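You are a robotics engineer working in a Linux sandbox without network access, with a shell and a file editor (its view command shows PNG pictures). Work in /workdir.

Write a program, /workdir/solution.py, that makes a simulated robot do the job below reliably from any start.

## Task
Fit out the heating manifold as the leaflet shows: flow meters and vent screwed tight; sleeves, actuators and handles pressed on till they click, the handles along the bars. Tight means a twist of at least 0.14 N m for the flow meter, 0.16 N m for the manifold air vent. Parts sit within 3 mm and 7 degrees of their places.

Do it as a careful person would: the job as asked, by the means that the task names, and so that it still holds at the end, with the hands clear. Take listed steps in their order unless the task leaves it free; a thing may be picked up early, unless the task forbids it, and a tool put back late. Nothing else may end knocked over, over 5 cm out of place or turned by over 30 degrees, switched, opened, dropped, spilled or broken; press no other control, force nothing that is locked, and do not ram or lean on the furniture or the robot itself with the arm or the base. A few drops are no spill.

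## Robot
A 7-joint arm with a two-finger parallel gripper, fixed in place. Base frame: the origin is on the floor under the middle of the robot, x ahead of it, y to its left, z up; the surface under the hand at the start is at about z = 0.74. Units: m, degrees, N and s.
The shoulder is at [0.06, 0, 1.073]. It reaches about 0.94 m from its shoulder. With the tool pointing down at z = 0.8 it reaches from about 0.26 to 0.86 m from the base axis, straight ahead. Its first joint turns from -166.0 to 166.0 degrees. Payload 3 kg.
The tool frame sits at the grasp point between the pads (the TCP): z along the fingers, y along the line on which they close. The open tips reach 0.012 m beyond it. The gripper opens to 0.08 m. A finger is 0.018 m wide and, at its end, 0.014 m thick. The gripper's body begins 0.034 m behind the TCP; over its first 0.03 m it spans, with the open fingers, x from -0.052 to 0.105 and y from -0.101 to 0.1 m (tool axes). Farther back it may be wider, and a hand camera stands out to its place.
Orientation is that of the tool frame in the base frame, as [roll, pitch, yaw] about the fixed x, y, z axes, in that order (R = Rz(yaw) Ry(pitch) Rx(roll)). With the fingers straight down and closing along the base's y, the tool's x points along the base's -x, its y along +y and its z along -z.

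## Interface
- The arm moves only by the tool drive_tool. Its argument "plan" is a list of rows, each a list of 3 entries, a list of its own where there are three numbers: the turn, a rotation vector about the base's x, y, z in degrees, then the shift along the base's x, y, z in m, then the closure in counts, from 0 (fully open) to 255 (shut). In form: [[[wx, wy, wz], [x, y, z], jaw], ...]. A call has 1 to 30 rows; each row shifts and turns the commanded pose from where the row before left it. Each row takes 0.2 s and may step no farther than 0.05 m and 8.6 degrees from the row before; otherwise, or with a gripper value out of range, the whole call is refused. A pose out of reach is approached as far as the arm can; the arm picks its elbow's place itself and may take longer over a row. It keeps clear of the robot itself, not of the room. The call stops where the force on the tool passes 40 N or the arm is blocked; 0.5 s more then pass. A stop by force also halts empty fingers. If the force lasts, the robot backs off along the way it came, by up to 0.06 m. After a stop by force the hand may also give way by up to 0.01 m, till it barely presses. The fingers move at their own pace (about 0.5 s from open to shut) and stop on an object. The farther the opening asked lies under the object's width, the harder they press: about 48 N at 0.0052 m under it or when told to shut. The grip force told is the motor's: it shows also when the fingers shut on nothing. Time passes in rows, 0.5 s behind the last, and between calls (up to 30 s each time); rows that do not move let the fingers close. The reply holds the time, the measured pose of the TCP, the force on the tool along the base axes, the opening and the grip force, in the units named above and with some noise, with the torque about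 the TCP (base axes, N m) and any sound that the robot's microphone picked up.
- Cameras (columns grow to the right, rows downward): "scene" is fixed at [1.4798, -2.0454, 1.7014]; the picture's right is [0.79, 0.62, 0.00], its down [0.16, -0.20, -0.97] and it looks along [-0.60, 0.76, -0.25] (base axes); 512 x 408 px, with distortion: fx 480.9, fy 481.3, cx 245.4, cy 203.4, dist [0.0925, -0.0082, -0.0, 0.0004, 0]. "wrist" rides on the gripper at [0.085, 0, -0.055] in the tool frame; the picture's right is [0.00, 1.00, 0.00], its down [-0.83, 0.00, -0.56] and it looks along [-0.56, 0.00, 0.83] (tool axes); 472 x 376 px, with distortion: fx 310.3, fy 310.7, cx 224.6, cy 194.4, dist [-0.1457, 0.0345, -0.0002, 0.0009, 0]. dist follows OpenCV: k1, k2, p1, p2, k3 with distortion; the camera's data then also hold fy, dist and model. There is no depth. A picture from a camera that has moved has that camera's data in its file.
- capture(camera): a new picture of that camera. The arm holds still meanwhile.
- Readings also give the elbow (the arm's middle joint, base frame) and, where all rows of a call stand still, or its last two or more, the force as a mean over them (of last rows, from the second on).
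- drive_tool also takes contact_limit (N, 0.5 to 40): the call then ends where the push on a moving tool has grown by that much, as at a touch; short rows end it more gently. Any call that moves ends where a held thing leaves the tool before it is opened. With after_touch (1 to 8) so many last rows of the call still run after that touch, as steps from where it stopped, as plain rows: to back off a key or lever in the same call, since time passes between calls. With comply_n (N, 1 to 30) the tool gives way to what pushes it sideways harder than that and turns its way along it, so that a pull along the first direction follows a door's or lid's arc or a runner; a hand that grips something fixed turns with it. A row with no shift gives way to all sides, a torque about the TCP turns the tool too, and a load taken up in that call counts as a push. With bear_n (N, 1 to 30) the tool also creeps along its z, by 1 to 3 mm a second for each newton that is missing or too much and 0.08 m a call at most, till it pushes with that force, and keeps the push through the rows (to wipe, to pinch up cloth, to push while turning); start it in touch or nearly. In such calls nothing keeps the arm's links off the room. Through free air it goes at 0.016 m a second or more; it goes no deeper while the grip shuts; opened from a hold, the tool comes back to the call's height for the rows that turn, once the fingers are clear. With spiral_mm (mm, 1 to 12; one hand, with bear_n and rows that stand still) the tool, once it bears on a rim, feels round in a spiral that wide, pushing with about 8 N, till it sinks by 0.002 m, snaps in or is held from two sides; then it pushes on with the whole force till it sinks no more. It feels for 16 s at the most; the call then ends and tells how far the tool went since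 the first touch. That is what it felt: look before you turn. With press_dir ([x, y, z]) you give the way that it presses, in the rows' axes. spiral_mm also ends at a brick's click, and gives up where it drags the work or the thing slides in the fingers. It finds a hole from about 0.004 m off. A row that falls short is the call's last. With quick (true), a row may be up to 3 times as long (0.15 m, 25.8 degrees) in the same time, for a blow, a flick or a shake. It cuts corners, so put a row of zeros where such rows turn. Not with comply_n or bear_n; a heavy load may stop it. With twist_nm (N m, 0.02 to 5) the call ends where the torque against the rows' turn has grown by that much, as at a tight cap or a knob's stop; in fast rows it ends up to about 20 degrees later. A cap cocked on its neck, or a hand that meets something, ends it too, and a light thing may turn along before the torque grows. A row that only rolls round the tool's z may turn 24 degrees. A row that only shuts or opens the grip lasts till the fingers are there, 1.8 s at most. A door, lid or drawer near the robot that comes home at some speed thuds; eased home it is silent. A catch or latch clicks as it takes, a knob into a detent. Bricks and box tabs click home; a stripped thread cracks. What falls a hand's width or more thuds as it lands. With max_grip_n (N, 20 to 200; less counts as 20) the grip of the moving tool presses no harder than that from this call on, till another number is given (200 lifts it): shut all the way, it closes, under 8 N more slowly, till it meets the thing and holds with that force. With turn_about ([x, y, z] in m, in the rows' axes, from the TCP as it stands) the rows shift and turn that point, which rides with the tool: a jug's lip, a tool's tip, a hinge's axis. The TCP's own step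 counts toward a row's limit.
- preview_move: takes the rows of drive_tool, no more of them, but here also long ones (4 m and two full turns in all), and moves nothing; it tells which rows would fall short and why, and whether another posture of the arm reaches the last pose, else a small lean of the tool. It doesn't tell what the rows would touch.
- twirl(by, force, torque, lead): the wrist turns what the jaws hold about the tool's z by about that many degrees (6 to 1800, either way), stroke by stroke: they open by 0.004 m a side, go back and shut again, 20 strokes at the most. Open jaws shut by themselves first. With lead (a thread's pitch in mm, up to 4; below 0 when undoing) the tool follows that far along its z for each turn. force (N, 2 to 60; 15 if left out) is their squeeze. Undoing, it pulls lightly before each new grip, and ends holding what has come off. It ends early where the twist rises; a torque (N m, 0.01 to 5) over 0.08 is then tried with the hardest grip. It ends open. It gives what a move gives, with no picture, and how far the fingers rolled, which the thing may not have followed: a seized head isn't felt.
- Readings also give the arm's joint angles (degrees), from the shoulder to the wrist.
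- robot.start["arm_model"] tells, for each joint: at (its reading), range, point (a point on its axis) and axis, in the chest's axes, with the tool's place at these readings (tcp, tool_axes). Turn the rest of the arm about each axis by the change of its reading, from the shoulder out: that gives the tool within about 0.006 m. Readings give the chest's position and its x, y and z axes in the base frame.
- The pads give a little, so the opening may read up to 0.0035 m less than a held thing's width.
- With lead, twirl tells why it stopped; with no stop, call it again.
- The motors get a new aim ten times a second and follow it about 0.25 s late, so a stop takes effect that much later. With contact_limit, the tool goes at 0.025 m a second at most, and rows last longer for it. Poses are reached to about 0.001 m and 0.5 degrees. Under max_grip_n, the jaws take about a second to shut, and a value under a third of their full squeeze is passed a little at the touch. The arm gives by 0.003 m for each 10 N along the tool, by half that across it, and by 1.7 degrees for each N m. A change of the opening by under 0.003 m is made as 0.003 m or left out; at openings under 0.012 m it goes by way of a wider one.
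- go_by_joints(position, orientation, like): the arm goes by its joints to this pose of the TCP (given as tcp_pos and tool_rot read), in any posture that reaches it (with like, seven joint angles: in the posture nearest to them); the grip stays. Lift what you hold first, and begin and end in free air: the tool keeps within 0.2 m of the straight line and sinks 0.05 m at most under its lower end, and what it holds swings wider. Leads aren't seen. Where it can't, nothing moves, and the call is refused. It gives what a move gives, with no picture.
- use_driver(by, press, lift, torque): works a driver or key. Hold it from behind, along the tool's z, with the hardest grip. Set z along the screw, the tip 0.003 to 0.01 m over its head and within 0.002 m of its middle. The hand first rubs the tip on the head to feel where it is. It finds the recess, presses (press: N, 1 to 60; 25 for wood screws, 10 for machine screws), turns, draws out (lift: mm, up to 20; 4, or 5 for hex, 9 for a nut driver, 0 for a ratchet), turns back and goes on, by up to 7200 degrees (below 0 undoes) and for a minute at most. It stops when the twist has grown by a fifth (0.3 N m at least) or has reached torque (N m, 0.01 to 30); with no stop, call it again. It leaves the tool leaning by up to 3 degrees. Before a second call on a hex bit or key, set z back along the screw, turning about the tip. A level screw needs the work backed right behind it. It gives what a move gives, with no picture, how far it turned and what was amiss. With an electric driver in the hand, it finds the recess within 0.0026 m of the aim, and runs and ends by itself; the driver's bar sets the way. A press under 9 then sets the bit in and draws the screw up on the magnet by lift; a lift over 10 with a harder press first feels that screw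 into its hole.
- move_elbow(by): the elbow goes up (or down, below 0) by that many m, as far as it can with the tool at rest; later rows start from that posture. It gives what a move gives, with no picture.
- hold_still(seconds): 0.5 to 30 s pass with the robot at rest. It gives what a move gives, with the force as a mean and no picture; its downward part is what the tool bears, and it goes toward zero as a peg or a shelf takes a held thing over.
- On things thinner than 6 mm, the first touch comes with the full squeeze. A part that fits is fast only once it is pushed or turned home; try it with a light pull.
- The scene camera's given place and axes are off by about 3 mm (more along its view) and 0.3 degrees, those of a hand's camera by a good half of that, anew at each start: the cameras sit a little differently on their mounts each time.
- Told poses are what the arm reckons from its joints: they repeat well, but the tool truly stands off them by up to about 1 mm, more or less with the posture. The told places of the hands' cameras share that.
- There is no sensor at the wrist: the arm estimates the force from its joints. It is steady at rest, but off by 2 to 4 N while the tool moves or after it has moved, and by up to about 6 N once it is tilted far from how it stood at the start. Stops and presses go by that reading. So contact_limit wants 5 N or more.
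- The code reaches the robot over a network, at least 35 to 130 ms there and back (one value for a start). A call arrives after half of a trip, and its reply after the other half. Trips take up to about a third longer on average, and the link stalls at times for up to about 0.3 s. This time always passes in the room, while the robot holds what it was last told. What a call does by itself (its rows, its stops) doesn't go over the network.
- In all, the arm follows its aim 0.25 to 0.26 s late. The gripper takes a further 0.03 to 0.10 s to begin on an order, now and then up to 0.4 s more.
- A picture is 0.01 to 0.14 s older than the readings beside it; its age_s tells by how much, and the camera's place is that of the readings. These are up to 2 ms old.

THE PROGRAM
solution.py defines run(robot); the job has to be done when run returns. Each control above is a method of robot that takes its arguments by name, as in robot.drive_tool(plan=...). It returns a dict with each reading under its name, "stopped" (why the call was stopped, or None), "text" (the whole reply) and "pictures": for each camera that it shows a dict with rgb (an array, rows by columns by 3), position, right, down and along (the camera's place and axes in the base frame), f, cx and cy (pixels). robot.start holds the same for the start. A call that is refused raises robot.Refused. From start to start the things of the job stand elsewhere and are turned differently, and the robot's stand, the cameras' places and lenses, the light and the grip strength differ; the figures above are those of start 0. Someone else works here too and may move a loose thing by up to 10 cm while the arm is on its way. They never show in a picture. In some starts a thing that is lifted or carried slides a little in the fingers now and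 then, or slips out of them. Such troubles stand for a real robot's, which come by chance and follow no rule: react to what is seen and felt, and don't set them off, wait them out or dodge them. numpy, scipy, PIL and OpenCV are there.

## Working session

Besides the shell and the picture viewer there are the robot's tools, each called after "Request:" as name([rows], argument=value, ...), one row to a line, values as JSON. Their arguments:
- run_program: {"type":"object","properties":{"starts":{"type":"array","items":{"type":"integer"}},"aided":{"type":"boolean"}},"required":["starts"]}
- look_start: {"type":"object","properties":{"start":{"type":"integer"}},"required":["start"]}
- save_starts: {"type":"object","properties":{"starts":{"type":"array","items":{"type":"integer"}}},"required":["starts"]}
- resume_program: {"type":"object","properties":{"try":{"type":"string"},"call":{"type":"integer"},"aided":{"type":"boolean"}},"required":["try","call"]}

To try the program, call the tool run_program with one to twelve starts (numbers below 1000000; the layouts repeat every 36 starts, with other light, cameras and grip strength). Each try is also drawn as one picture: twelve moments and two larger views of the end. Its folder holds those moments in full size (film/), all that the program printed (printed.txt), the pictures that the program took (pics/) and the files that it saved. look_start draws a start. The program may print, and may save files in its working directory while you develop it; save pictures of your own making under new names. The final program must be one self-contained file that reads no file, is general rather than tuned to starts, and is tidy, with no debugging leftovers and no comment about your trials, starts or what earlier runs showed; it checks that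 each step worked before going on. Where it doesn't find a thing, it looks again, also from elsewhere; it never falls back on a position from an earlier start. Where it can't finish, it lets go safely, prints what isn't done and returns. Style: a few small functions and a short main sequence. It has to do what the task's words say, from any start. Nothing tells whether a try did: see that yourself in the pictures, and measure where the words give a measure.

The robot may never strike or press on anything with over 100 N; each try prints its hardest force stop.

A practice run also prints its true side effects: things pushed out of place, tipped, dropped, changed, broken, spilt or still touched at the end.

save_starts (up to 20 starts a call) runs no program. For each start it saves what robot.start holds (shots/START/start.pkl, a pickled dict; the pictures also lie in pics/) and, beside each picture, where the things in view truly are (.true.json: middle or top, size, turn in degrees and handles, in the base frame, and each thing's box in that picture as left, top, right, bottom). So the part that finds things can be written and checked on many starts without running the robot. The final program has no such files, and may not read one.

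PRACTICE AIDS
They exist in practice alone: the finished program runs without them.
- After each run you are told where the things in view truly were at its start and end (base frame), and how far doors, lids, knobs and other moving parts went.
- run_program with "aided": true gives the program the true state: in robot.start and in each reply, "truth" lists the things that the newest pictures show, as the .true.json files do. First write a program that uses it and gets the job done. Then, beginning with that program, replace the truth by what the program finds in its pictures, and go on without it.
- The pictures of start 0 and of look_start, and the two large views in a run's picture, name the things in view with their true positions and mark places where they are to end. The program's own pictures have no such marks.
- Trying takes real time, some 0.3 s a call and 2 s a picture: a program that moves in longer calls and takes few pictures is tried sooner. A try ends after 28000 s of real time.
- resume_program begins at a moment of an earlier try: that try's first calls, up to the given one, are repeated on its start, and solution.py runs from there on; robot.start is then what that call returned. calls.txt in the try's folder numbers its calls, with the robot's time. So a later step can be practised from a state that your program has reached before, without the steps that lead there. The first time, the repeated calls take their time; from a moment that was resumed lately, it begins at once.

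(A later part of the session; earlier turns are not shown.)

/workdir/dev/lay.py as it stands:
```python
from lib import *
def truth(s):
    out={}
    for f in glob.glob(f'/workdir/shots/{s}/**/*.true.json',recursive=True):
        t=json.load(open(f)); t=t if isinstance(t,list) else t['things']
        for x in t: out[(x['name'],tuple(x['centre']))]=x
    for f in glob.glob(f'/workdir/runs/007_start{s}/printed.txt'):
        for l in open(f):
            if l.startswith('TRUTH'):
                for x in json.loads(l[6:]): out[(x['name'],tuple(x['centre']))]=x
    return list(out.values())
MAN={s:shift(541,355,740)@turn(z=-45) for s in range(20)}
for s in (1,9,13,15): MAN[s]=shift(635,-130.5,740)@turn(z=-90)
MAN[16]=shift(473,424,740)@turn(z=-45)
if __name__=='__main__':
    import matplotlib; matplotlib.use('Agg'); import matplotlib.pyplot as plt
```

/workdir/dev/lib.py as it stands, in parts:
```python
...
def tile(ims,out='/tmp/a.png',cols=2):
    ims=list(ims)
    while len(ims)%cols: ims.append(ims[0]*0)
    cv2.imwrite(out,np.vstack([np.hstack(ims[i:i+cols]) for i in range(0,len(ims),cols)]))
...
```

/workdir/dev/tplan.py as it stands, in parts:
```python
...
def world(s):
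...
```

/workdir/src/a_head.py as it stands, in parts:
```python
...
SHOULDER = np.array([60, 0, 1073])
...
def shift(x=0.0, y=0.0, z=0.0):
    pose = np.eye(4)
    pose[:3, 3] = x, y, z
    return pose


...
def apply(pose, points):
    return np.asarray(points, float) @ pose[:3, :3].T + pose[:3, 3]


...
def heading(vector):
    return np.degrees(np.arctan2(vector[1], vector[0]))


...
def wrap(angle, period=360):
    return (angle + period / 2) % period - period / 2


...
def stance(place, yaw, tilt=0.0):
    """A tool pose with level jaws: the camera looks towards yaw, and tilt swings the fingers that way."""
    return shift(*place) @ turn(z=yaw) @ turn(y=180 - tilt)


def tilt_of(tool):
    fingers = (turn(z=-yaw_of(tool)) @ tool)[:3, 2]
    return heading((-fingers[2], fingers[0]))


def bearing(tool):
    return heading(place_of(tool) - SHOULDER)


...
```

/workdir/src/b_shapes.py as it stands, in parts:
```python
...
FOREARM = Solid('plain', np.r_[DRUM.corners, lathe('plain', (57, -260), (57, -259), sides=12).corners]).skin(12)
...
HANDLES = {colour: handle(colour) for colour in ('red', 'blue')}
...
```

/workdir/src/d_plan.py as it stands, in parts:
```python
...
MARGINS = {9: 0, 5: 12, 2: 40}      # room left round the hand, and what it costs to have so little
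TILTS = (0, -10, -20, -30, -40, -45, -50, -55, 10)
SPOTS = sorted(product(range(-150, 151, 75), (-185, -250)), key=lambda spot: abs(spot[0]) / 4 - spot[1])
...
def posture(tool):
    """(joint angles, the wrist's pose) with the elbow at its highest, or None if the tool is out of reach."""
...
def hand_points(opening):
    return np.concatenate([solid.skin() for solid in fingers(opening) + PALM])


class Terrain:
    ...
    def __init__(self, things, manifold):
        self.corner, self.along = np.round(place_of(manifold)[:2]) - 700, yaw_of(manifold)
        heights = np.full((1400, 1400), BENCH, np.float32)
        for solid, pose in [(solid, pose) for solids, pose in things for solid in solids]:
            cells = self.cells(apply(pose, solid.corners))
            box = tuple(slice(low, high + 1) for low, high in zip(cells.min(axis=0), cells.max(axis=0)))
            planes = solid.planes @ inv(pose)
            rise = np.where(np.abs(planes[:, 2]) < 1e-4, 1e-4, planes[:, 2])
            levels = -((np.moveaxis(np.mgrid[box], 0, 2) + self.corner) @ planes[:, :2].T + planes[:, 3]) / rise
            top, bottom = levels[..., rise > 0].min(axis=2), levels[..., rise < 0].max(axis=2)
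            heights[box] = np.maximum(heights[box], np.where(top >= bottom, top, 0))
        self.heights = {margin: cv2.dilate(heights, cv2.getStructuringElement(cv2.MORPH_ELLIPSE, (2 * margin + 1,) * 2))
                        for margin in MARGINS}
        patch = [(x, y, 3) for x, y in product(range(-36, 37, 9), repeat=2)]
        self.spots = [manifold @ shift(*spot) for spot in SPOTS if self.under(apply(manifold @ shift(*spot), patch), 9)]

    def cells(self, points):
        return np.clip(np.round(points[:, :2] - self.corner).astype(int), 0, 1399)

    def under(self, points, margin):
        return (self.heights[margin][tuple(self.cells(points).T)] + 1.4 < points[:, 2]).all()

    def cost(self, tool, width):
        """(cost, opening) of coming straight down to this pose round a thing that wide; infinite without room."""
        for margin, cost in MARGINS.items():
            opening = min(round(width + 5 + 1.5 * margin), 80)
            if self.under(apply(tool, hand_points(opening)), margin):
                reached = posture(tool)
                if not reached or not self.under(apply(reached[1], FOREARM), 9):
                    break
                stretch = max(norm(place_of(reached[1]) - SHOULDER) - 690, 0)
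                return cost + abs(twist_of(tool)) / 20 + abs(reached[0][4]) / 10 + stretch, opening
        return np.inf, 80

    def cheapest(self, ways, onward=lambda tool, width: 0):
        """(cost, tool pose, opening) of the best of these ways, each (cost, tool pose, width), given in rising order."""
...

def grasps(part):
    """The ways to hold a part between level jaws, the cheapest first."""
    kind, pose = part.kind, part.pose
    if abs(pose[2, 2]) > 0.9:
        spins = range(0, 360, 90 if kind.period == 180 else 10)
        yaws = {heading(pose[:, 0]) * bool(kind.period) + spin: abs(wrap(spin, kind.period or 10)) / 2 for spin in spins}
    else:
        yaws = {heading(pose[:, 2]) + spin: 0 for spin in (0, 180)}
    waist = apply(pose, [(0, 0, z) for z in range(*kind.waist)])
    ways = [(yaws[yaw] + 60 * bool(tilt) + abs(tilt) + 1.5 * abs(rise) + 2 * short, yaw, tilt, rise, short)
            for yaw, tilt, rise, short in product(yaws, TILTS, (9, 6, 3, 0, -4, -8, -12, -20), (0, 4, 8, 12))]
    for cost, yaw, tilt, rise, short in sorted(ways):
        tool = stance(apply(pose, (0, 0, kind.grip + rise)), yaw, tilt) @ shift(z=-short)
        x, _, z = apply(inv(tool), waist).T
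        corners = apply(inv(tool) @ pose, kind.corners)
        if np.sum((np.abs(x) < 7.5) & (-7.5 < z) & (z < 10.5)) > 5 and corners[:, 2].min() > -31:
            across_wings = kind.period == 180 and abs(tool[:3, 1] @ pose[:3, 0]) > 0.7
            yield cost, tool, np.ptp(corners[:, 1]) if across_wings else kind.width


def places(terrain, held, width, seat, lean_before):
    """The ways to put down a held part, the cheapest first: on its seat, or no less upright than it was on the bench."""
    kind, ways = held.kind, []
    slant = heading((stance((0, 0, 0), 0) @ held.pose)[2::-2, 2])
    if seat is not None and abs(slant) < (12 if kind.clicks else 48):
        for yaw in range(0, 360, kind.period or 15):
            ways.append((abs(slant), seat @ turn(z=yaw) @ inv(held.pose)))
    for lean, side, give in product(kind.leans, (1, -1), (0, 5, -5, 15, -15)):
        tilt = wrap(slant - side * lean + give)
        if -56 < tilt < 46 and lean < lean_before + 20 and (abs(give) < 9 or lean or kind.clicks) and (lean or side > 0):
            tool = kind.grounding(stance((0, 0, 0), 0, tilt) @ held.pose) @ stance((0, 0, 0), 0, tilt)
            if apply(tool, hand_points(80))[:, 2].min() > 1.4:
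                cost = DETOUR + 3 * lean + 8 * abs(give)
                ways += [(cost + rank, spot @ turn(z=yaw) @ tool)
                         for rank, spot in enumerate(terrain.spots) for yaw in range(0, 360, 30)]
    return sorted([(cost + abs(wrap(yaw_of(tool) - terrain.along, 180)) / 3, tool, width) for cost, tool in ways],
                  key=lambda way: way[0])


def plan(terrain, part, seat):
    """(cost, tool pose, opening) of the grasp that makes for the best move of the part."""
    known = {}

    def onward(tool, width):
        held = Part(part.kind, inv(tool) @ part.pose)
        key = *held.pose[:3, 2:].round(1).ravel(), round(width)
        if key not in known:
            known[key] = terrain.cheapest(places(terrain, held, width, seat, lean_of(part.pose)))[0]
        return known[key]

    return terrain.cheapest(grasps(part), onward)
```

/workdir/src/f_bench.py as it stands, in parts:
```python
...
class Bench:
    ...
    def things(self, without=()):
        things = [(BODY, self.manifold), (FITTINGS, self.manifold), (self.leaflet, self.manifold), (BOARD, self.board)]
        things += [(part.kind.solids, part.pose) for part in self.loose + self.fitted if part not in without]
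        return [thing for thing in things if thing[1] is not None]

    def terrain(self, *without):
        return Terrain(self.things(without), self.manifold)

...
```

```bash
cd /workdir && cat src/g_job.py src/z_dev.py dev/build.py dev/tplan.py
```

```text
# ---------------------------------------------------------------- handling

IN_HAND = (0.4, 0.4, 0.5, 2, 9, 0.3)


def approach(bench, part, seat):
    """Hover over the part till a close look and the planned grasp agree; gives that grasp and its opening."""
    terrain, hovered = bench.terrain(part), None
    for _ in range(5):
        cost, tool, opening = plan(terrain, part, seat)
        if tool is None:
            raise Mishap(f'there is no room to take the {part.kind.name}')
        note('plan', part.kind.name, cost, tool, tilt_of(tool), opening)  #DEV
        if hovered is not None and apart(tool, hovered) < 12 and lean_of(inv(hovered) @ tool) < 25:
            return tool, opening
        bench.arm.spread(max(opening, 45))
        bench.arm.travel(shift(z=65) @ tool)
        score, seen = bench.identify(bench.look(part), part, True)
        if score < LIKELY:
            bench.refuted.append(part)
            raise Mishap(f'the {part.kind.name} is not where it was seen')
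        part.pose, hovered = seen.pose, tool
    raise Mishap(f'the {part.kind.name} does not show clearly')


def take(bench, part, seat):
    """Pick a part up with a hold that suits the way on to the seat; gives the hold's width."""
    arm, (tool, opening) = bench.arm, approach(bench, part, seat)
    if arm.off(shift(z=65) @ tool) > 15:
        arm.travel(shift(z=65) @ tool)
    arm.spread(opening)
    arm.move(shift(z=65) @ tool, shift(z=45) @ tool)
    arm.steady(shift(z=45) @ tool)
    if arm.feel(tool) > 3:
        raise Mishap(f'something is in the way of the {part.kind.name}')
    pose = inv(arm.pose) @ part.pose
    arm.grip()
    if not opening - 24 < arm.opening < opening - 3:
        raise Mishap(f'the jaws missed the {part.kind.name}')
    arm.withdraw()
    bench.loose.remove(part)
    bench.held = Part(part.kind, squared(pose, part.kind))


def squared(pose, kind):
    """A part's pose in the tool's frame once the pads have centred it and set it square."""
    slant = turn(y=heading(pose[2::-2, 2]))
    spin = heading((inv(slant) @ pose)[:, 0])
    spin -= wrap(spin, 90) if kind.period == 180 else 0
    return shift(*apply(pose, kind.middle) * (1, 0, 1)) @ slant @ turn(z=spin) @ shift(*-kind.middle)


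def see_held(bench, view, slack):
    """Correct the held part's pose if it has slid between the pads by more than the slack."""
    held, tool = bench.held, bench.arm.pose
    kind, pose, frame = held.kind, tool @ held.pose, tool @ turn(x=90)
    before = contrast(view, kind.solids, refine(view, kind.solids, pose, frame, (2, 2, 2, 5, 9, 5))[None])[0]
    score, seen = max((locate(view, kind.solids, pose @ turn(z=spin), 12, (slant - 3, slant, slant + 3), frame, IN_HAND)
                       for slant in range(-18, 19, 9) for spin in (0, 30)[:1 + (kind is INSERT)]), key=lambda fit: fit[0])
    slid = max(norm(apply(seen, (0, 0, z)) - apply(pose, (0, 0, z))) for z in (kind.corners[:, 2].min(), 20))
    note('held', score, seen, 'before', before, 'slid', slid, 'lean', lean_of(inv(pose) @ seen), truth=kind)  #DEV
    if slid > slack and score > max(before + slack / 50, 0.35):
        print(f'The {kind.name} has slid by {slid:.0f} mm between the pads.')
        held.pose = squared(inv(tool) @ seen, kind)
        return True
    return False


def carry(bench, seat, lean_before, slack):
    """Bring the held part over its place and look at it; gives the tool pose for putting it there."""
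    arm, terrain = bench.arm, bench.terrain()
    for _ in range(3):
        held = bench.held
        _, tool, _ = terrain.cheapest(places(terrain, held, arm.opening, seat, lean_before))
        if tool is None:
            raise Mishap(f'there is no room to put down the {held.kind.name}')
        arm.travel(shift(z=held.kind.entry + 45) @ tool)
        view = bench.look()
        if not see_held(bench, view, slack):
            break
        slack = 3
    else:
        raise Mishap(f'the {held.kind.name} does not stay put between the pads')
    if seat is None or apart(tool @ held.pose, seat) > 1:
        return tool, False
    manifold = refine(view, FITTINGS, bench.manifold, seat, (1, 1, 5, 500, 500, 20))
    note('seat', contrast(view, FITTINGS, manifold[None])[0], inv(seat) @ manifold @ inv(bench.manifold) @ seat)  #DEV
    return manifold @ inv(bench.manifold) @ tool, True


def touch_down(arm, tool, clearance):
    """Come down to the pose from that far above; gives how much of the way is left at the first touch."""
    above = shift(z=clearance) @ tool
    arm.move(raised(tool, arm.pose[2, 3]), above)
    arm.steady(above)
    return arm.feel(shift(z=-3) @ tool) - 3


def insert(arm, kind, tool):
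    """Let the held part down on its seat, feeling round for the way in where it catches."""
    slack = 7 if kind.torque else 3.5
    gap = touch_down(arm, tool, kind.entry + 7)
    note('gap', gap, place_of(arm.pose) - place_of(tool))  #DEV
    if gap > slack:
        arm.stay(3, bear_n=12, spiral_mm=4, press_dir=[0, 0, -1])
        gap = arm.feel(shift(z=tool[2, 3] - 3 - arm.pose[2, 3]) @ arm.pose) - 3
        note('gap', gap, place_of(arm.pose) - place_of(tool))  #DEV
    if not arm.clicked and (gap > slack + 1 or apart(arm.pose, tool) > 7 or arm.opening < 3):
        raise Mishap(f'the {kind.name} does not go in')


def press(arm, kind):
    """Push the held part home till it clicks."""
    for _ in range(2):
        if not arm.clicked:
            arm.stay(14, bear_n=30, press_dir=[0, 0, -1])
    if not arm.clicked:
        arm.follow(between(arm.pose, shift(z=-6) @ arm.pose, 0.5))
    if not arm.clicked:
        raise Mishap(f'the {kind.name} does not click')


def screw(arm, kind, seat):
    """Twirl the part that stands in its port till it is tight."""
    tool = stance(apply(seat, (0, 0, kind.grip + 5)), yaw_of(seat) + 180)
    if arm.off(tool) > 12:
        arm.travel(shift(z=45) @ tool)
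    arm.feel(tool)
    for _ in range(6):
        arm.steady(shift(*(tool - arm.pose)[:2, 3]) @ arm.pose)
        stopped = arm.call('twirl', by=900, force=20, torque=kind.torque, lead=1.5)
        arm.spread(kind.width + 11)
        note('twirl', stopped, arm.pose)  #DEV
        if stopped and 'torque asked' in stopped:
            return
    raise Mishap(f'the {kind.name} does not come tight')


def deliver(bench, seat, lean_before):
    """Bring the held part on to its seat, or else down on the bench; gives whether it is on the seat."""
    arm, kind = bench.arm, bench.held.kind
    for place, slack in ((seat, 3), (seat, 0), (None, 3), (None, 3)):
        try:
            arm.clicked = False
            tool, seated = carry(bench, place, lean_before if place is not None else 180, slack)
            if seated:
                insert(arm, kind, tool)
                if kind.clicks:
                    press(arm, kind)
            elif touch_down(arm, tool, 20) > 15:
                raise Mishap(f'something is under the {kind.name}')
            return seated
        except Mishap as trouble:
            if arm.opening < 3:
                raise
            print(f'Trying again, as {trouble}.')
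            note('RETRY', trouble)  #DEV
            arm.withdraw()
    raise Mishap(f'the {kind.name} cannot be put down')


def put(bench, seat, lean_before):
    """Fit the held part and check it, or else leave it on the bench to be taken anew."""
    arm, seated = bench.arm, deliver(bench, seat, lean_before)
    part, bench.held = Part(bench.held.kind, arm.pose @ bench.held.pose), None
    kind = part.kind
    arm.release()
    if not seated:
        bench.loose.append(part)
        return arm.withdraw()
    if kind.torque:
        screw(arm, kind, seat)
    arm.move(shift(z=25) @ arm.pose)
    arm.spread(80)
    arm.move(shift(z=45) @ arm.pose)
    if not (kind.clicks or kind.torque):
        if abs(tilt_of(arm.pose)) > 15:
            arm.travel(stance(apply(seat, (0, 0, 85)), yaw_of(seat) + 180))
        if bench.on_seat(bench.look())[0] < SEATED:
            raise Mishap(f'the {kind.name} is not on its seat')
    else: bench.on_seat(bench.look())  #DEV
    bench.fitted.append(Part(kind, shift(*place_of(seat)) @ turn(z=heading(part.pose[:, 0]))))


# ---------------------------------------------------------------- the job

def awkward(bench):
    """A loose part to bring forward now, as the arm could not get at it over the fitted manifold."""
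    later = [(part.kind.solids, part.pose) for part in bench.to_do()]
    for part in bench.loose:
        if part.kind.clicks and part.kind is not bench.to_do()[0].kind and not part.handy:
            terrain = Terrain(bench.things([part]) + later, bench.manifold)
            part.handy = terrain.cheapest(way for way in grasps(part) if way[0] < 60)[0] < np.inf
            if not part.handy and plan(bench.terrain(part), part, None)[0] < np.inf:
                return part
    return None


def choose(bench):
    """The part to move next and its seat, or None for the bench."""
    goal = bench.to_do()[0]
    parts = [part for part in bench.loose if part.kind is goal.kind]
    parts = [part for part in parts if apart(part.pose, goal.pose) < 10] or parts
    if not parts:
        raise Mishap(f'no {goal.kind.name} is to be seen')
    early = awkward(bench)
    if early:
        return early, None
    costs = [plan(bench.terrain(part), part, goal.pose)[0] for part in parts]
    if min(costs) < np.inf:
        return parts[np.argmin(costs)], goal.pose
    for other, part in sorted(product(bench.loose, parts), key=lambda pair: pair[0].distance(pair[1].middle)):
        if 0 < other.distance(part.middle) < 130 and plan(bench.terrain(other), other, None)[0] < np.inf:
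            return other, None
    raise Mishap(f'there is no room to take the {goal.kind.name}')


def free_hand(bench):
    """Let go of anything between the fingers, no higher than over what it stands on, and go up."""
    arm = bench.arm
    if bench.held and arm.opening > 3:
        arm.feel(shift(z=BENCH + 12 - arm.pose[2, 3]) @ arm.pose)
    bench.held = None
    arm.release()
    arm.follow(between(arm.pose, raised(arm.pose, CRUISE), 20))


def fit_out(bench):
    """Move part after part till the leaflet's steps are done, looking afresh after each mishap."""
    stalled = 0
    while bench.to_do() and stalled < 16:
        done = len(bench.fitted)
        try:
            part, seat = choose(bench)
            take(bench, part, seat)
            put(bench, seat, lean_of(part.pose))
        except Mishap as trouble:
            print(f'Looking again, as {trouble}.')
            note('MISHAP', trouble)  #DEV
            stalled += 1
            free_hand(bench)
            bench.survey()
        stalled = 0 if len(bench.fitted) > done else stalled + 1


def run(robot):
    bench = Bench(Arm(robot))
    try:
        bench.measure_manifold()
        bench.survey()
        fit_out(bench)
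    except Mishap as trouble:
        print(f'Stopped, as {trouble}.')
    free_hand(bench)
    left = [kind.name for kind, _, _ in LEAFLET[len(bench.fitted):]]
    print('Not fitted: ' + ', '.join(left) if left else 'The manifold is fitted out.')


# ---- development logging
import json as _json, time as _time
_LOG = open('log.txt', 'w'); _STATE = {'truth': [], 'n': 0, 'pic': 0, 'clock': 0}
_NAMES = {'valve insert': 'valve insert', 'flow meter': 'flow meter', 'air vent': 'air vent', 'sleeve': 'sleeve', 'actuator': 'actuator',
          'red thermometer': 'red thermometer', 'blue thermometer': 'blue thermometer', 'red handle': 'red butterfly', 'blue handle': 'blue butterfly'}
def _fmt(x):
    if isinstance(x, np.ndarray) and x.shape == (4, 4):
        if lean_of(x) < 12: return '<%.1f %.1f %.1f y%.1f l%.1f>' % (*x[:3, 3], yaw_of(x), lean_of(x))
        return '<%.1f %.1f %.1f y%.1f l%.0f>' % (*x[:3, 3], yaw_of(x), lean_of(x))
    if isinstance(x, np.ndarray): return str(np.round(x, 2).tolist())
    if isinstance(x, (float, np.floating)): return '%.2f' % x
    return str(x)
def note(*a, truth=None):
    s = ' '.join(_fmt(x) for x in a)
    if truth is not None and _STATE['truth'] and _STATE.get('fresh'):
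        poses = [x for x in a if isinstance(x, np.ndarray) and x.shape == (4, 4) and x[2, 3] > 600]
        ts = [t for t in _STATE['truth'] if _NAMES[truth.name] in t['name']]
        if poses and ts:
            c = corners_of(truth.solids, np.eye(4))[:, 2]; mid = apply(poses[0], (0, 0, (c.min() + c.max()) / 2))
            t = min(ts, key=lambda t: norm(np.array(t['centre']) * 1000 - mid))
            s += ' | err %s yaw %s tilt %s' % (np.round(mid - np.array(t['centre']) * 1000, 1).tolist(), t['yaw'], t['tilt'])
    _LOG.write('# ' + s + '\n'); _LOG.flush()
class _Proxy:
    def __init__(s, r): s._r = r; s.start = r.start; s.Refused = r.Refused
    def __getattr__(s, name):
        def f(**kw):
            r = getattr(s._r, name)(**kw); _STATE['n'] += 1
            _STATE['fresh'] = name == 'capture'
            k = {a: (len(b) if a == 'plan' else b) for a, b in kw.items()}
            if name == 'capture':
                _STATE['truth'] = r.get('truth') or []
                _LOG.write('%d capture\n' % _STATE['n'])
                if _STATE['truth']: _LOG.write('T %s\n' % _json.dumps(_STATE['truth']))
            else:
                _STATE['clock'] = r.get('clock')
                skip = ('chest', 'elbow', 'joints allow', 'tcp_pos', 'tool_rot', 'clock', 'wrist_torque', 'stops so far')
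                _LOG.write('%d %s %s t=%s p=%s r=%s %s\n' % (_STATE['n'], name, k, r.get('clock'), np.round(np.array(r['tcp_pos']) * 1000, 1).tolist(), r['tool_rot'],
                           ' | '.join(l for l in r['text'].split('\n') if not l.startswith(skip))))
            _LOG.flush()
            return r
        return f
_run = run
def run(robot):
    t = _time.time()
    try: _run(_Proxy(robot))
    except Exception:
        import traceback; traceback.print_exc(); _LOG.write(traceback.format_exc())
    print('real %.0f s' % (_time.time() - t)); _LOG.close()
import glob,sys
final=len(sys.argv)>1 and sys.argv[1]=='final'
s=''.join(open(f).read() for f in sorted(glob.glob('/workdir/src/[a-y]_*.py')))
if final: s=''.join(l for l in s.splitlines(True) if '#DEV' not in l)
else:
    s+=open('/workdir/src/z_dev.py').read()
    for f in sys.argv[1:]: s+=open(f).read()
compile(s,'solution.py','exec'); open('/workdir/solution.py','w').write(s); print(len(s.splitlines()),'lines')
from lay import *
KINDS={'valve insert':INSERT,'flow meter':METER,'manifold air vent':VENT,'locking sleeve':SLEEVE,'valve actuator':ACTUATOR,'red thermometer':DIALS['red'],'blue thermometer':DIALS['blue'],'red butterfly handle':HANDLES['red'],'blue butterfly handle':HANDLES['blue']}
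def world(s):
    j=Bench(None); j.manifold=MAN[s]; T=truth(s)
    for t in T:
        if t['name'] in KINDS:
            k=KINDS[t['name']]; p=Part(k,shift(t['centre'][0]*1000,t['centre'][1]*1000,740 if k.clicks else 758)@turn(z=t['yaw']))
            if all(apart(p.pose,q.pose)>9 for q in j.loose): j.loose.append(p)
    v=[p for p in j.loose if p.kind is VENT]
    if v:
        j.board=v[0].pose@shift(-68,-68)
        for n,(k,h) in enumerate(HOLES):
            if not any(apart(p.pose,j.board@h)<9 for p in j.loose): j.loose.append(Part(k,j.board@h@turn(z=17*n*(k is INSERT))))
    return j
def simulate(j,upto=17):
    out=[]; n=0
    while len(j.fitted)<upto and n<45:
        n+=1; goal=j.to_do()[0]
        try: part,seat=choose(j)
        except Mishap as e:
            out.append('!!'+goal.kind.name[-6:] if 'room' in str(e) else '-'); ps=[p for p in j.loose if p.kind is goal.kind]
            if ps: j.loose.remove(ps[0])
            j.fitted.append(goal); continue
        c,tool,o=plan(j.terrain(part),part,seat); held=Part(part.kind,squared(inv(tool)@part.pose,part.kind)); j.loose.remove(part); t=j.terrain()
        w=part.kind.width if o<part.kind.width+20 else 56
        c2,t2,_=t.cheapest(places(t,held,w,seat,lean_of(part.pose)))
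        if t2 is None: out.append('??'); j.fitted.append(goal); continue
        p=t2@held.pose; on=seat is not None and apart(p,seat)<1
        out.append('%s%s%s%s'%('' if on else '*',part.kind.name.split()[-1][:3],'(%.0f>%.0f l%.0f)'%(tilt_of(tool),tilt_of(t2),lean_of(p)) if abs(tilt_of(tool))+abs(tilt_of(t2))>1 else '',':%.0f'%(c-c2) if c-c2>35 else '')+('/%.0f'%c2 if on and c2>20 else ''))
        if on: j.fitted.append(goal)
        else:
            k=part.kind; lean=min(k.leans,key=lambda l:abs(l-lean_of(p))); m=Part(k,p).middle
            a=turn(z=heading(p[:,0])) @ turn(x=lean) if lean%180==0 else turn(z=heading(p[:,2])+90)@turn(x=lean)
            j.loose.append(Part(k,shift(m[0],m[1],740)@k.grounding(a)@a))
    return ' '.join(out)
if __name__=='__main__':
  for s in map(int,sys.argv[1:]):
    j=world(s); t0=time.time(); print(s,simulate(j),'%.0fs'%(time.time()-t0),flush=True)
```

```bash
cd /workdir/dev && cat lay.py lib.py lg.sh data.py | head -120; python3 tplan.py 1 4 16 18
```

```text
from lib import *
def truth(s):
    out={}
    for f in glob.glob(f'/workdir/shots/{s}/**/*.true.json',recursive=True):
        t=json.load(open(f)); t=t if isinstance(t,list) else t['things']
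        for x in t: out[(x['name'],tuple(x['centre']))]=x
    for f in glob.glob(f'/workdir/runs/007_start{s}/printed.txt'):
        for l in open(f):
            if l.startswith('TRUTH'):
                for x in json.loads(l[6:]): out[(x['name'],tuple(x['centre']))]=x
    return list(out.values())
MAN={s:shift(541,355,740)@turn(z=-45) for s in range(20)}
for s in (1,9,13,15): MAN[s]=shift(635,-130.5,740)@turn(z=-90)
MAN[16]=shift(473,424,740)@turn(z=-45)
if __name__=='__main__':
    import matplotlib; matplotlib.use('Agg'); import matplotlib.pyplot as plt
import sys,glob,json,time
sys.path.insert(0,'/workdir/dev')
from cam import load,sheet
import cam
for f in sorted(glob.glob('/workdir/src/[a-y]_*.py')): exec(compile(open(f).read(),f,'exec'))
LOG=[]
def note(*a,**k): LOG.append(a)
np.set_printoptions(precision=2,suppress=True,linewidth=200)
inverse=inv
CAMT=np.eye(4); CAMT[:3]=np.transpose([[0,1,0],[-0.8271,0,-0.5621],[-0.5621,0,0.8271],[85,0,-55]])
def toolof(p):
    t=np.eye(4); t[:3]=np.transpose([p['right'],p['down'],p['along'],p['position']*1000]); return t@inv(CAMT)
def mkview(p,opening,mount,wood,things=[]): return View(p,np.array(mount,float),wood,[(fingers(round(opening)),toolof(p))]+list(things))
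def draw(view,items,s=2):
    im=cv2.resize(view.lens['rgb'][:,:,::-1],None,fx=s,fy=s,interpolation=cv2.INTER_CUBIC)
    for solids,pose in items:
        try: pts,_=view.edges(solids,pose)
        except Mishap: continue
        for u,v in (view.project(apply(pose,pts))+0.5)*s-0.5: cv2.circle(im,(int(round(u)),int(round(v))),0 if s<2 else 1,(0,255,0),-1)
    return im
def tile(ims,out='/tmp/a.png',cols=2):
    ims=list(ims)
    while len(ims)%cols: ims.append(ims[0]*0)
    cv2.imwrite(out,np.vstack([np.hstack(ims[i:i+cols]) for i in range(0,len(ims),cols)]))
def cmap(v):
    c=v.colours; im=c['red'][...,None]*[0,0,255]+c['blue'][...,None]*[255,60,0]+c['brass'][...,None]*[0,200,200]+c['white'][...,None]*[200,200,200]+c['black'][...,None]*[0,90,0]
    return np.uint8(np.clip(im,0,255))
def zoom(v,items,at,half=55,s=4):
    c=np.round(v.project([at])[0]).astype(int); c=np.clip(c,0,[471,375])
    im=draw(v,items,s); b=half*s; im=cv2.copyMakeBorder(im,b,b,b,b,cv2.BORDER_CONSTANT)
    return im[c[1]*s:c[1]*s+2*b,c[0]*s:c[0]*s+2*b].copy()
#!/bin/bash
# usage: lg.sh RUNGLOB [pattern]
f=$(ls -d /workdir/runs/$1* | tail -1)/log.txt
grep -v '^T ' $f | sed -e 's/ | joint angles.*\]//' -e 's/wrist_force/F/; s/grasp_force/G/; s/opening/o/; s/drive_tool/dr/' | cut -c1-${W:-200}
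from rl import *
from tplan import KINDS
RUNS=['010_start0']+['011_start%d'%s for s in (2,3,4,5,7,10,11,12)]
def parts_of(c):
    out=[]
    for t in c['truth']:
        if t['name'] in KINDS and t['tilt']<3:
            k=KINDS[t['name']]; z=corners_of(k.solids,np.eye(4))[:,2]; cz=t['centre'][2]*1000-(z.min()+z.max())/2
            lv=[l for l in (740,758,740+k.level) if abs(l-cz)<1.6]
            out.append((k,shift(t['centre'][0]*1000,t['centre'][1]*1000,lv[0] if lv else cz)@turn(z=t['yaw']),bool(lv)))
    return out
1 *sle(-10>-10 l0):91 *act(-20>-20 l0):97 ins ins ins met met met ven sle sle sle act act !!tuator the the - han 102s
4 - - - - - - - *act(10>10 l0):75 *act(10>10 l0):86 sle sle sle act act act - - han !!handle 37s
16 *act(10>10 l0):74 *act(10>10 l0):78 ins ins:52 *met *met *ven !!insert met met met ven sle sle sle act act act the the han *han:47 han 96s
18 *act(10>10 l0):73 *sle(10>10 l0):78 *act(-20>-20 l0):97 ins ins ins met met met ven sle sle sle act act act the the han han 46s
```

```bash
cd /workdir/dev && cat > pv.py <<'E'
from tplan import *
def plot(j,extra=[],size=560):
    im=np.full((size,size,3),235,np.uint8); sc=size/1400
    def P(p): return np.int32(np.c_[size/2-p[:,1]*sc*1.0+0, size*0.8-p[:,0]*sc])
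    col={'red':(0,0,220),'blue':(220,60,0),'brass':(0,170,200),'white':(255,255,255),'black':(30,30,30),'wood':(120,170,200),'plain':(128,128,128),'clear':(200,200,200)}
    for solids,pose in j.things():
        for s in solids: cv2.fillConvexPoly(im,cv2.convexHull(P(apply(pose,s.corners))),col[s.colour])
    for r in (260,860): cv2.circle(im,(size//2,int(size*0.8)),int(r*sc),(0,150,0))
    e=apply(j.manifold,[(-700,-330,0),(700,-330,0)]); cv2.line(im,*map(tuple,P(e)),(0,0,0))
    return im
if __name__=='__main__':
    ims=[]
    for s in map(int,sys.argv[1:]):
        j=world(s); ims.append(plot(j)); cv2.putText(ims[-1],str(s),(10,30),0,1,(0,0,0))
        print(s,[(p.kind.name[-6:],int(norm(p.pose[:2,3]-SHOULDER[:2]))) for p in j.loose])
    tile(ims)
E
python3 pv.py 1 4 16 18
```

```text
1 [('insert', 477), ('insert', 469), ('insert', 472), ('ometer', 611), ('ometer', 605), ('tuator', 791), (' meter', 544), ('sleeve', 550), ('tuator', 840), (' meter', 537), ('sleeve', 715), ('tuator', 889), (' meter', 539), ('sleeve', 661), ('r vent', 607), ('handle', 480)]
4 [('tuator', 717), ('sleeve', 598), ('tuator', 806), ('sleeve', 686), ('tuator', 818), ('sleeve', 716), ('handle', 512), ('handle', 574)]
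16 [('insert', 613), ('insert', 611), ('insert', 616), ('ometer', 748), ('ometer', 746), ('tuator', 805), (' meter', 681), ('sleeve', 586), ('tuator', 809), (' meter', 678), ('sleeve', 662), ('tuator', 790), (' meter', 683), ('sleeve', 609), ('r vent', 751), ('handle', 447), ('handle', 545)]
18 [('ometer', 791), ('tuator', 800), (' meter', 735), ('sleeve', 698), ('tuator', 747), (' meter', 696), ('sleeve', 809), ('tuator', 840), (' meter', 663), ('sleeve', 666), ('r vent', 724), ('handle', 480), ('handle', 622), ('insert', 682), ('insert', 640), ('insert', 603), ('ometer', 755)]
```

View /tmp/a.png

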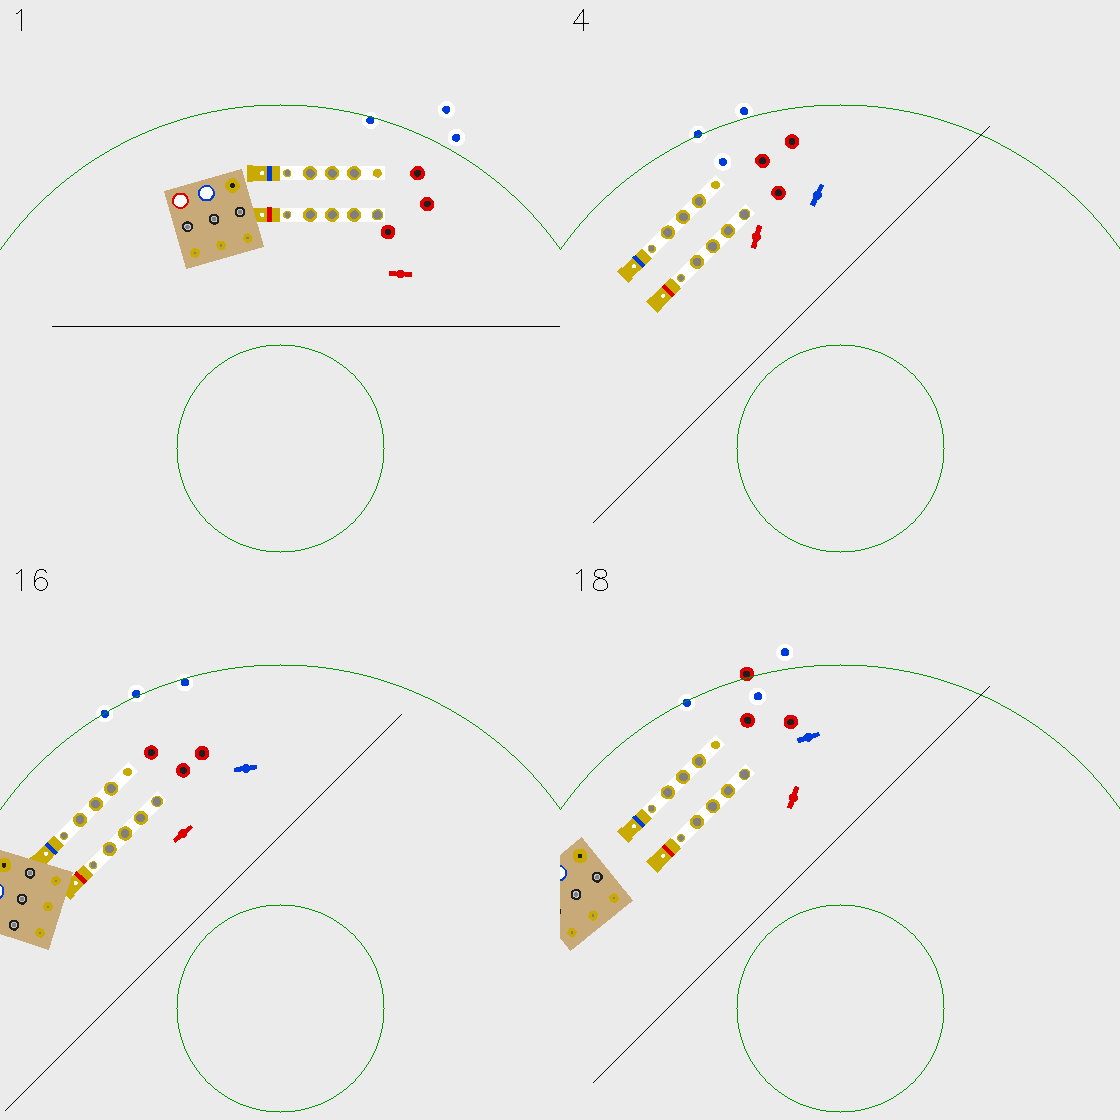

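Request:
look_start(start=16)

```text
clock: 0.0
tcp_pos: [0.3164, 0.4611, 1.1099]
tool_rot: [-179.9, 0.0, 179.8]
wrist_force: [0.0, 0.0, 0.0]
wrist_torque: [0.0, 0.0, 0.0]
opening: 0.08
grasp_force: 0.1
joint angles: [59.3, -5.0, 1.6, 118.5, 0.1, 66.5, 61.0]
elbow: [0.0858, 0.048, 1.3949]
chest position: [0.0001, 0.0001, 1.073]
chest axes: [[1.0, 0.0, 0.0], [0.0, 1.0, 0.0], [0.0, 0.0, 1.0]]
pictures: runs/013_start16/pics/000_scene.png, runs/013_start16/pics/000_wrist.png
```

```bash
cd /workdir && ls runs | tail -30; ls runs/007_start16 runs/007_start16/pics 2>/dev/null | head -30; ls shots
```

```text
003_start15
004_start15
005_start15
006_start15
007_start0
007_start1
007_start11
007_start13
007_start16
007_start3
007_start5
007_start6
007_start7
007_start8
008_start15
009_start0
010_start0
011_start10
011_start11
011_start12
011_start2
011_start3
011_start4
011_start5
011_start7
012_start36
012_start41
012_start46
012_start47
013_start16
runs/007_start16:
calls.txt
film
film.png
pics
printed.txt
solution.py

runs/007_start16/pics:
000_scene.json
000_scene.png
000_wrist.json
000_wrist.png
003_wrist.json
003_wrist.png
006_wrist.json
006_wrist.png
008_wrist.json
008_wrist.png
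011_wrist.json
011_wrist.png
0
1
10
11
12
13
14
15
16
17
18
19
2
3
4
5
6
7
8
9
```

```bash
cd /workdir && python3 -c "
import cv2,numpy as np
a=[cv2.imread(f) for f in ['runs/013_start16/pics/000_wrist.png','runs/007_start16/pics/003_wrist.png','runs/007_start16/pics/006_wrist.png','runs/007_start1/pics/003_wrist.png']]
a=[cv2.resize(x,(708,564),interpolation=cv2.INTER_CUBIC) for x in a]
cv2.imwrite('/tmp/a.png',np.vstack([np.hstack(a[:2]),np.hstack(a[2:])]))"
```

```text
(no output)
```

View /tmp/a.png

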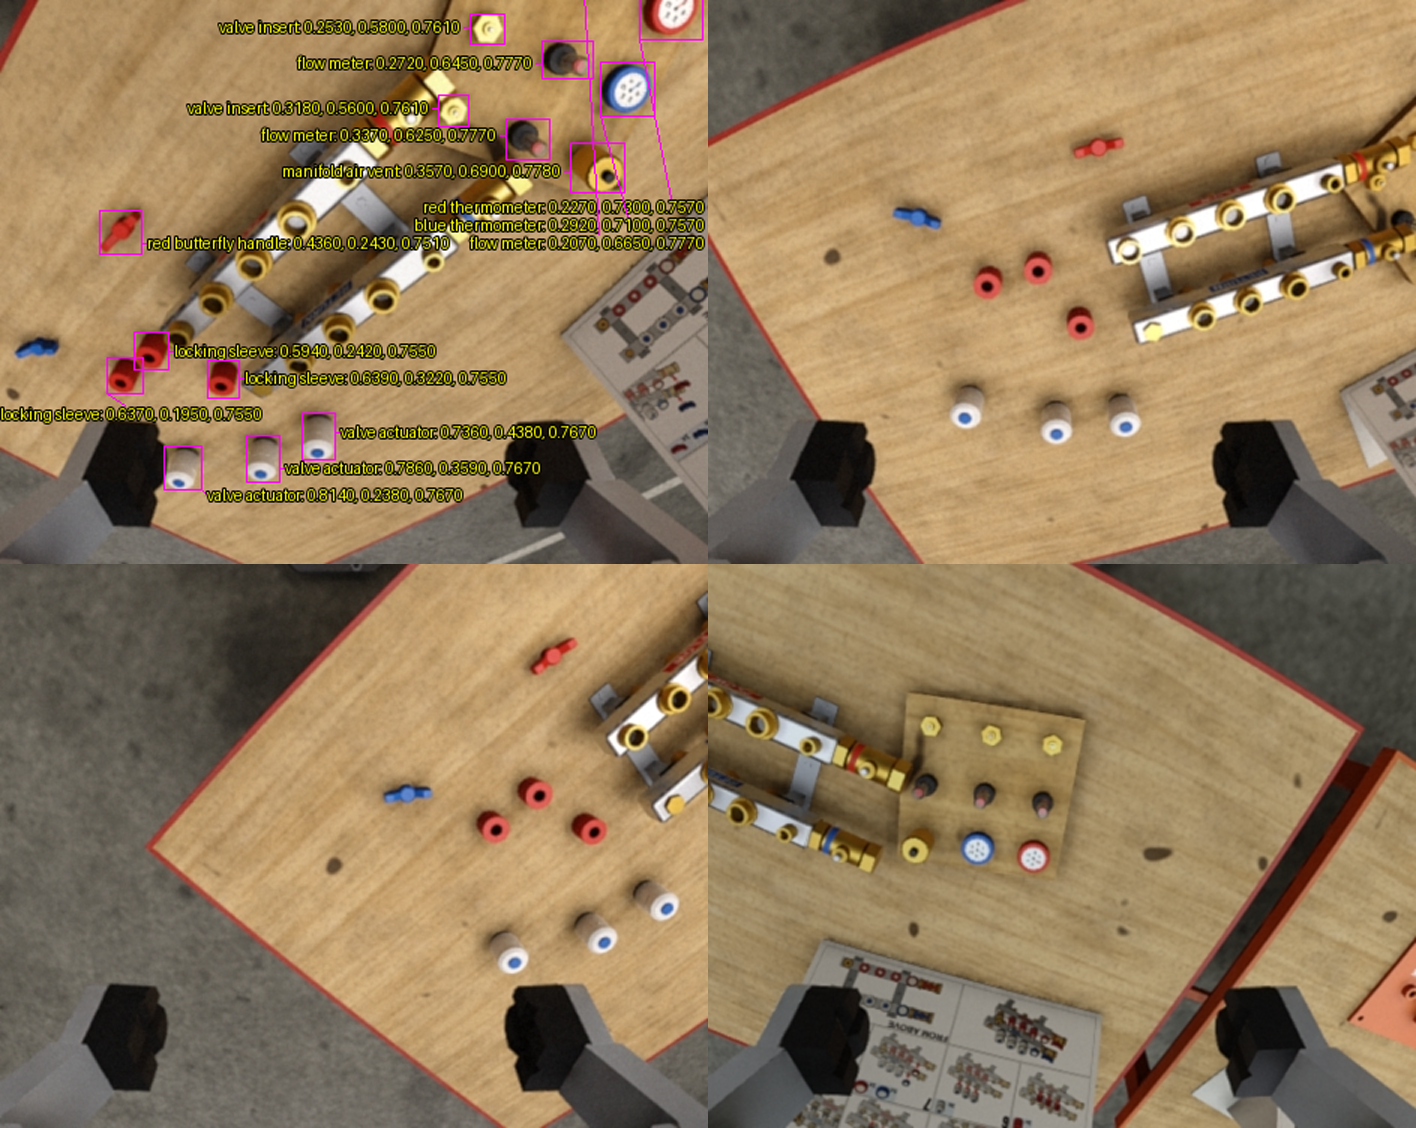

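```bash
cd /workdir/dev && cat > t.py <<'E'
from tplan import *
from collections import Counter
def why(j,part,maxc=1e9):
    t=j.terrain(part); C=Counter()
    for cost,tool,w in grasps(part):
        o=min(round(w+8),80); r=posture(tool)
        C[(round(tilt_of(tool)),'hand' if not t.under(apply(tool,hand_points(o)),2) else 'reach' if not r else 'arm' if not t.under(apply(r[1],FOREARM),9) else 'ok')]+=1
    print(sorted(C.items()))
j=world(1); p=max(j.loose,key=lambda p:norm(p.pose[:2,3])); print(p.pose[:3,3]); why(j,p)
j.loose=[p]; why(j,p); print(plan(j.terrain(p),p,None))
j=world(4); p=[p for p in j.loose if p.kind is HANDLES['red']][0]; print(inv(j.manifold)@p.pose); why(j,p)
E
python3 t.py
```

```text
[ 846. -416.  740.]
[((-55, 'arm'), 2), ((-55, 'hand'), 430), ((-55, 'reach'), 540), ((-50, 'arm'), 6), ((-50, 'hand'), 408), ((-50, 'reach'), 558), ((-45, 'arm'), 14), ((-45, 'hand'), 379), ((-45, 'reach'), 579), ((-40, 'arm'), 19), ((-40, 'hand'), 321), ((-40, 'reach'), 596), ((-30, 'hand'), 202), ((-30, 'reach'), 734), ((-20, 'hand'), 61), ((-20, 'reach'), 875), ((-10, 'reach'), 936), ((0, 'reach'), 936), ((10, 'reach'), 936)]
[((-55, 'arm'), 21), ((-55, 'reach'), 951), ((-50, 'arm'), 47), ((-50, 'reach'), 925), ((-45, 'arm'), 50), ((-45, 'reach'), 922), ((-40, 'arm'), 32), ((-40, 'reach'), 904), ((-30, 'reach'), 936), ((-20, 'reach'), 936), ((-10, 'reach'), 936), ((0, 'reach'), 936), ((10, 'reach'), 936)]
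(inf, None, 80)
[[   0.87   -0.5     0.     94.05]
 [   0.5     0.87    0.   -112.43]
 [   0.      0.      1.      0.  ]
 [   0.      0.      0.      1.  ]]
[((-55, 'hand'), 55), ((-55, 'reach'), 1), ((-50, 'hand'), 54), ((-50, 'reach'), 4), ((-45, 'hand'), 54), ((-45, 'reach'), 4), ((-40, 'hand'), 57), ((-40, 'reach'), 5), ((-30, 'hand'), 51), ((-30, 'reach'), 5), ((-20, 'hand'), 60), ((-10, 'hand'), 56), ((0, 'hand'), 56), ((10, 'hand'), 56)]
```

```bash
cd /workdir && python3 - <<'E'
import re
p='src/d_plan.py'; s=open(p).read()
s=s.replace("TILTS = (0, -10, -20, -30, -40, -45, -50, -55, 10)","TILTS = (0, -10, -20, -30, -40, -45, -50, -55, -60, -65, 10, 20, 30)")
s=s.replace("""    def under(self, points, margin):
        return (self.heights[margin][tuple(self.cells(points).T)] + 1.4 < points[:, 2]).all()
""","""    def under(self, pose, points, margin):
        \"\"\"Whether everything stays under these points; a few of them are tried first.\"\"\"
        return all((self.heights[margin][tuple(self.cells(some).T)] + 1.4 < some[:, 2]).all()
                   for some in (apply(pose, points[::every]) for every in (41, 1)))
""")
s=s.replace("if self.under(apply(manifold @ shift(*spot), patch), 9)]","if self.under(manifold @ shift(*spot), patch, 9)]")
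s=s.replace("self.under(apply(tool, hand_points(opening)), margin)","self.under(tool, hand_points(opening), margin)")
s=s.replace("self.under(apply(reached[1], FOREARM), 9)","self.under(reached[1], FOREARM, 9)")
a=s.index("def grasps(part):"); b=s.index("def places(")
s=s[:a]+'''def grasps(terrain, part):
    """The ways to hold a part between level jaws, the cheapest first."""
    kind, pose = part.kind, part.pose
    own = heading(pose[:, 0])
    if abs(pose[2, 2]) < 0.9:
        yaws = {heading(pose[:, 2]) + spin: 0 for spin in (0, 180)}
    elif kind.period == 180:
        yaws = {own + spin: 0 for spin in range(0, 360, 90)}
    else:
        yaws = [*(terrain.along + np.arange(0, 360, 10)), *(own + np.arange(0, 360 * bool(kind.period), 60))]
        yaws = {yaw: abs(wrap(yaw - own, 60)) * bool(kind.period) for yaw in yaws}
    waist = apply(pose, [(0, 0, z) for z in range(*kind.waist)])
    offsets = [(0, 0, 0), (0, 0, -4), (0, 0, -8), (0, 0, -12), (4, 0, 0), (-4, 0, 0)]
    ways = [(yaws[yaw] + 60 * bool(tilt) + max(-tilt, 2 * tilt) + 1.5 * abs(rise) + 6 * abs(x) - 2 * z, yaw, tilt, rise, x, z)
            for yaw, tilt, rise, (x, _, z) in product(yaws, TILTS, (9, 6, 3, 1, 0, -4, -8, -12, -20), offsets)]
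    for cost, yaw, tilt, rise, x, z in sorted(ways):
        tool = stance(apply(pose, (0, 0, kind.grip + rise)), yaw, tilt) @ shift(x, 0, z)
        x, _, z = apply(inv(tool), waist).T
        if np.sum((np.abs(x) < 7.5) & (-7.5 < z) & (z < 10.5)) > 5:
            corners = apply(inv(tool) @ pose, kind.corners)
            across_wings = kind.period == 180 and abs(tool[:3, 1] @ pose[:3, 0]) > 0.7
            if corners[:, 2].min() > -31:
                yield cost, tool, np.ptp(corners[:, 1]) if across_wings else kind.width


'''+s[b:]
s=s.replace("if -56 < tilt < 46 and","if -66 < tilt < 46 and").replace("terrain.cheapest(grasps(part), onward)","terrain.cheapest(grasps(terrain, part), onward)")
open(p,'w').write(s)
p='src/g_job.py'; s=open(p).read()
s=s.replace("for way in grasps(part) if","for way in grasps(terrain, part) if")
open(p,'w').write(s)
p='dev/lay.py'; s=open(p).read()
s=s.replace("    return list(out.values())","""    for f in glob.glob(f'/workdir/runs/01[01]_start{s}/log.txt'):
        n=0
        for l in open(f):
            if l.startswith('T ') and n<7:
                n+=1
                for x in json.loads(l[2:]): out[(x['name'],tuple(x['centre']))]=x
    return list(out.values())""")
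open(p,'w').write(s)
E
cd dev; sed -i 's/grasps(part)/grasps(t,part)/; s/t.under(apply(tool,hand_points(o)),2)/t.under(tool,hand_points(o),2)/; s/t.under(apply(r\[1\],FOREARM),9)/t.under(r[1],FOREARM,9)/' t.py; time python3 t.py; (python3 tplan.py 1 4 & python3 tplan.py 16 18; wait)
```

```text
[ 846. -416.  740.]
[((-65, 'hand'), 943), ((-65, 'reach'), 569), ((-60, 'hand'), 846), ((-60, 'reach'), 730), ((-55, 'arm'), 3), ((-55, 'hand'), 726), ((-55, 'reach'), 891), ((-50, 'arm'), 7), ((-50, 'hand'), 697), ((-50, 'reach'), 916), ((-45, 'arm'), 18), ((-45, 'hand'), 653), ((-45, 'reach'), 949), ((-40, 'arm'), 25), ((-40, 'hand'), 564), ((-40, 'reach'), 995), ((-30, 'hand'), 358), ((-30, 'reach'), 1226), ((-20, 'hand'), 100), ((-20, 'reach'), 1484), ((-10, 'reach'), 1584), ((0, 'reach'), 1584), ((10, 'hand'), 2), ((10, 'reach'), 1582), ((20, 'hand'), 117), ((20, 'reach'), 1467), ((30, 'hand'), 307), ((30, 'reach'), 1277)]
[((-65, 'arm'), 1), ((-65, 'hand'), 478), ((-65, 'reach'), 1033), ((-60, 'arm'), 1), ((-60, 'hand'), 224), ((-60, 'reach'), 1351), ((-55, 'arm'), 27), ((-55, 'reach'), 1593), ((-50, 'arm'), 64), ((-50, 'reach'), 1556), ((-45, 'arm'), 70), ((-45, 'reach'), 1550), ((-40, 'arm'), 44), ((-40, 'reach'), 1540), ((-30, 'reach'), 1584), ((-20, 'reach'), 1584), ((-10, 'reach'), 1584), ((0, 'reach'), 1584), ((10, 'reach'), 1584), ((20, 'reach'), 1584), ((30, 'reach'), 1584)]
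(inf, None, 80)
[[   0.87   -0.5     0.     94.05]
 [   0.5     0.87    0.   -112.43]
 [   0.      0.      1.      0.  ]
 [   0.      0.      0.      1.  ]]
[((-65, 'hand'), 78), ((-60, 'hand'), 77), ((-55, 'hand'), 94), ((-55, 'reach'), 2), ((-50, 'hand'), 93), ((-50, 'reach'), 7), ((-45, 'hand'), 93), ((-45, 'reach'), 7), ((-40, 'hand'), 100), ((-40, 'reach'), 8), ((-30, 'hand'), 95), ((-30, 'reach'), 9), ((-20, 'hand'), 112), ((-10, 'hand'), 104), ((0, 'hand'), 104), ((10, 'hand'), 104), ((20, 'hand'), 103), ((20, 'ok'), 9), ((30, 'hand'), 95), ((30, 'ok'), 5), ((30, 'reach'), 4)]
16 *act(-10>-10 l0):78 *act(-10>-10 l0):83 ins ins:74 ins:73 met met met ven sle sle sle act act act the the han *han han 88s
18 *sle(-10>-10 l0):82 *act(-20>-20 l0):97 ins ins ins met met met ven sle sle sle act act act:57 the the han han 69s
1 *sle(-10>-10 l0):91 *act(-20>-20 l0):97 ins ins ins met met met ven sle sle sle act act !!tuator the the - han 235s
4 *act(-10>-10 l0):79 *act(-20>-20 l0):87 ins ins ins met met met ven sle sle sle act *han(20>20 l0):127 act act the the han han 95s
real	0m34.868s
user	0m35.373s
sys	0m0.110s
```

```bash
cd /workdir/dev && cat > t.py <<'E'
from tplan import *
j=world(1); p=max(j.loose,key=lambda p:norm(p.pose[:2,3])); j.loose=[p]
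t=j.terrain(p); R=[]
for tilt in range(-70,-25,5):
  for dy in range(-40,41,5):
    for rise,short,x in product((0,5,9,12),(0,4,8,12),(0,4)):
        tool=stance(apply(p.pose,(0,0,35+rise)),bearing(p.pose)+dy,tilt)@shift(x,0,-short)
        waist=apply(p.pose,[(0,0,z) for z in range(10,48)]); X,_,z=apply(inv(tool),waist).T
        if np.sum((np.abs(X)<7.5)&(-7.5<z)&(z<10.5))<=5: continue
        r=posture(tool)
        if not r or not t.under(tool,hand_points(50),2): continue
        P=apply(r[1],FOREARM); g=[(P[:,2]-t.heights[m][tuple(t.cells(P).T)]) for m in (9,2)]
        R.append((g[1].min(),g[0].min(),tilt,dy,rise,short,x,r[0][4],norm(r[1][:3,3]-SHOULDER),*FOREARM[g[1].argmin()]))
R=np.array(sorted(R,reverse=True)); print(R[:8].round(0))
E
python3 t.py
```

```text
[]
```

```bash
cd /workdir/dev && sed -i 's/bearing(p.pose)+dy,tilt/bearing(p.pose)+180+dy,tilt/' t.py && python3 t.py
```

```text
[[ 49.  46. -35.   5.   5.  12.   4.   8. 714.  57.  61.   0.]
 [ 47.  45. -35.   5.   9.   8.   0.   8. 713.  57.  61.   0.]
 [ 47.  44. -35.   5.   5.  12.   0.   8. 711.  57.  61.   0.]
 [ 42.  39. -35.   5.   0.  12.   0.   8. 712.  57.  61.   0.]
 [ 38.  34. -35.   0.   5.  12.   4.  -0. 713.  57. 123. -13.]
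 [ 36.  32. -40.   5.  12.   4.   4.  11. 712.  57.  57.   0.]
 [ 35.  31. -35.   0.   9.   8.   0.   0. 713.  57. 125. -10.]
 [ 33.  32. -40.   5.   9.   8.   4.  12. 710.  49.  53.  29.]]
```

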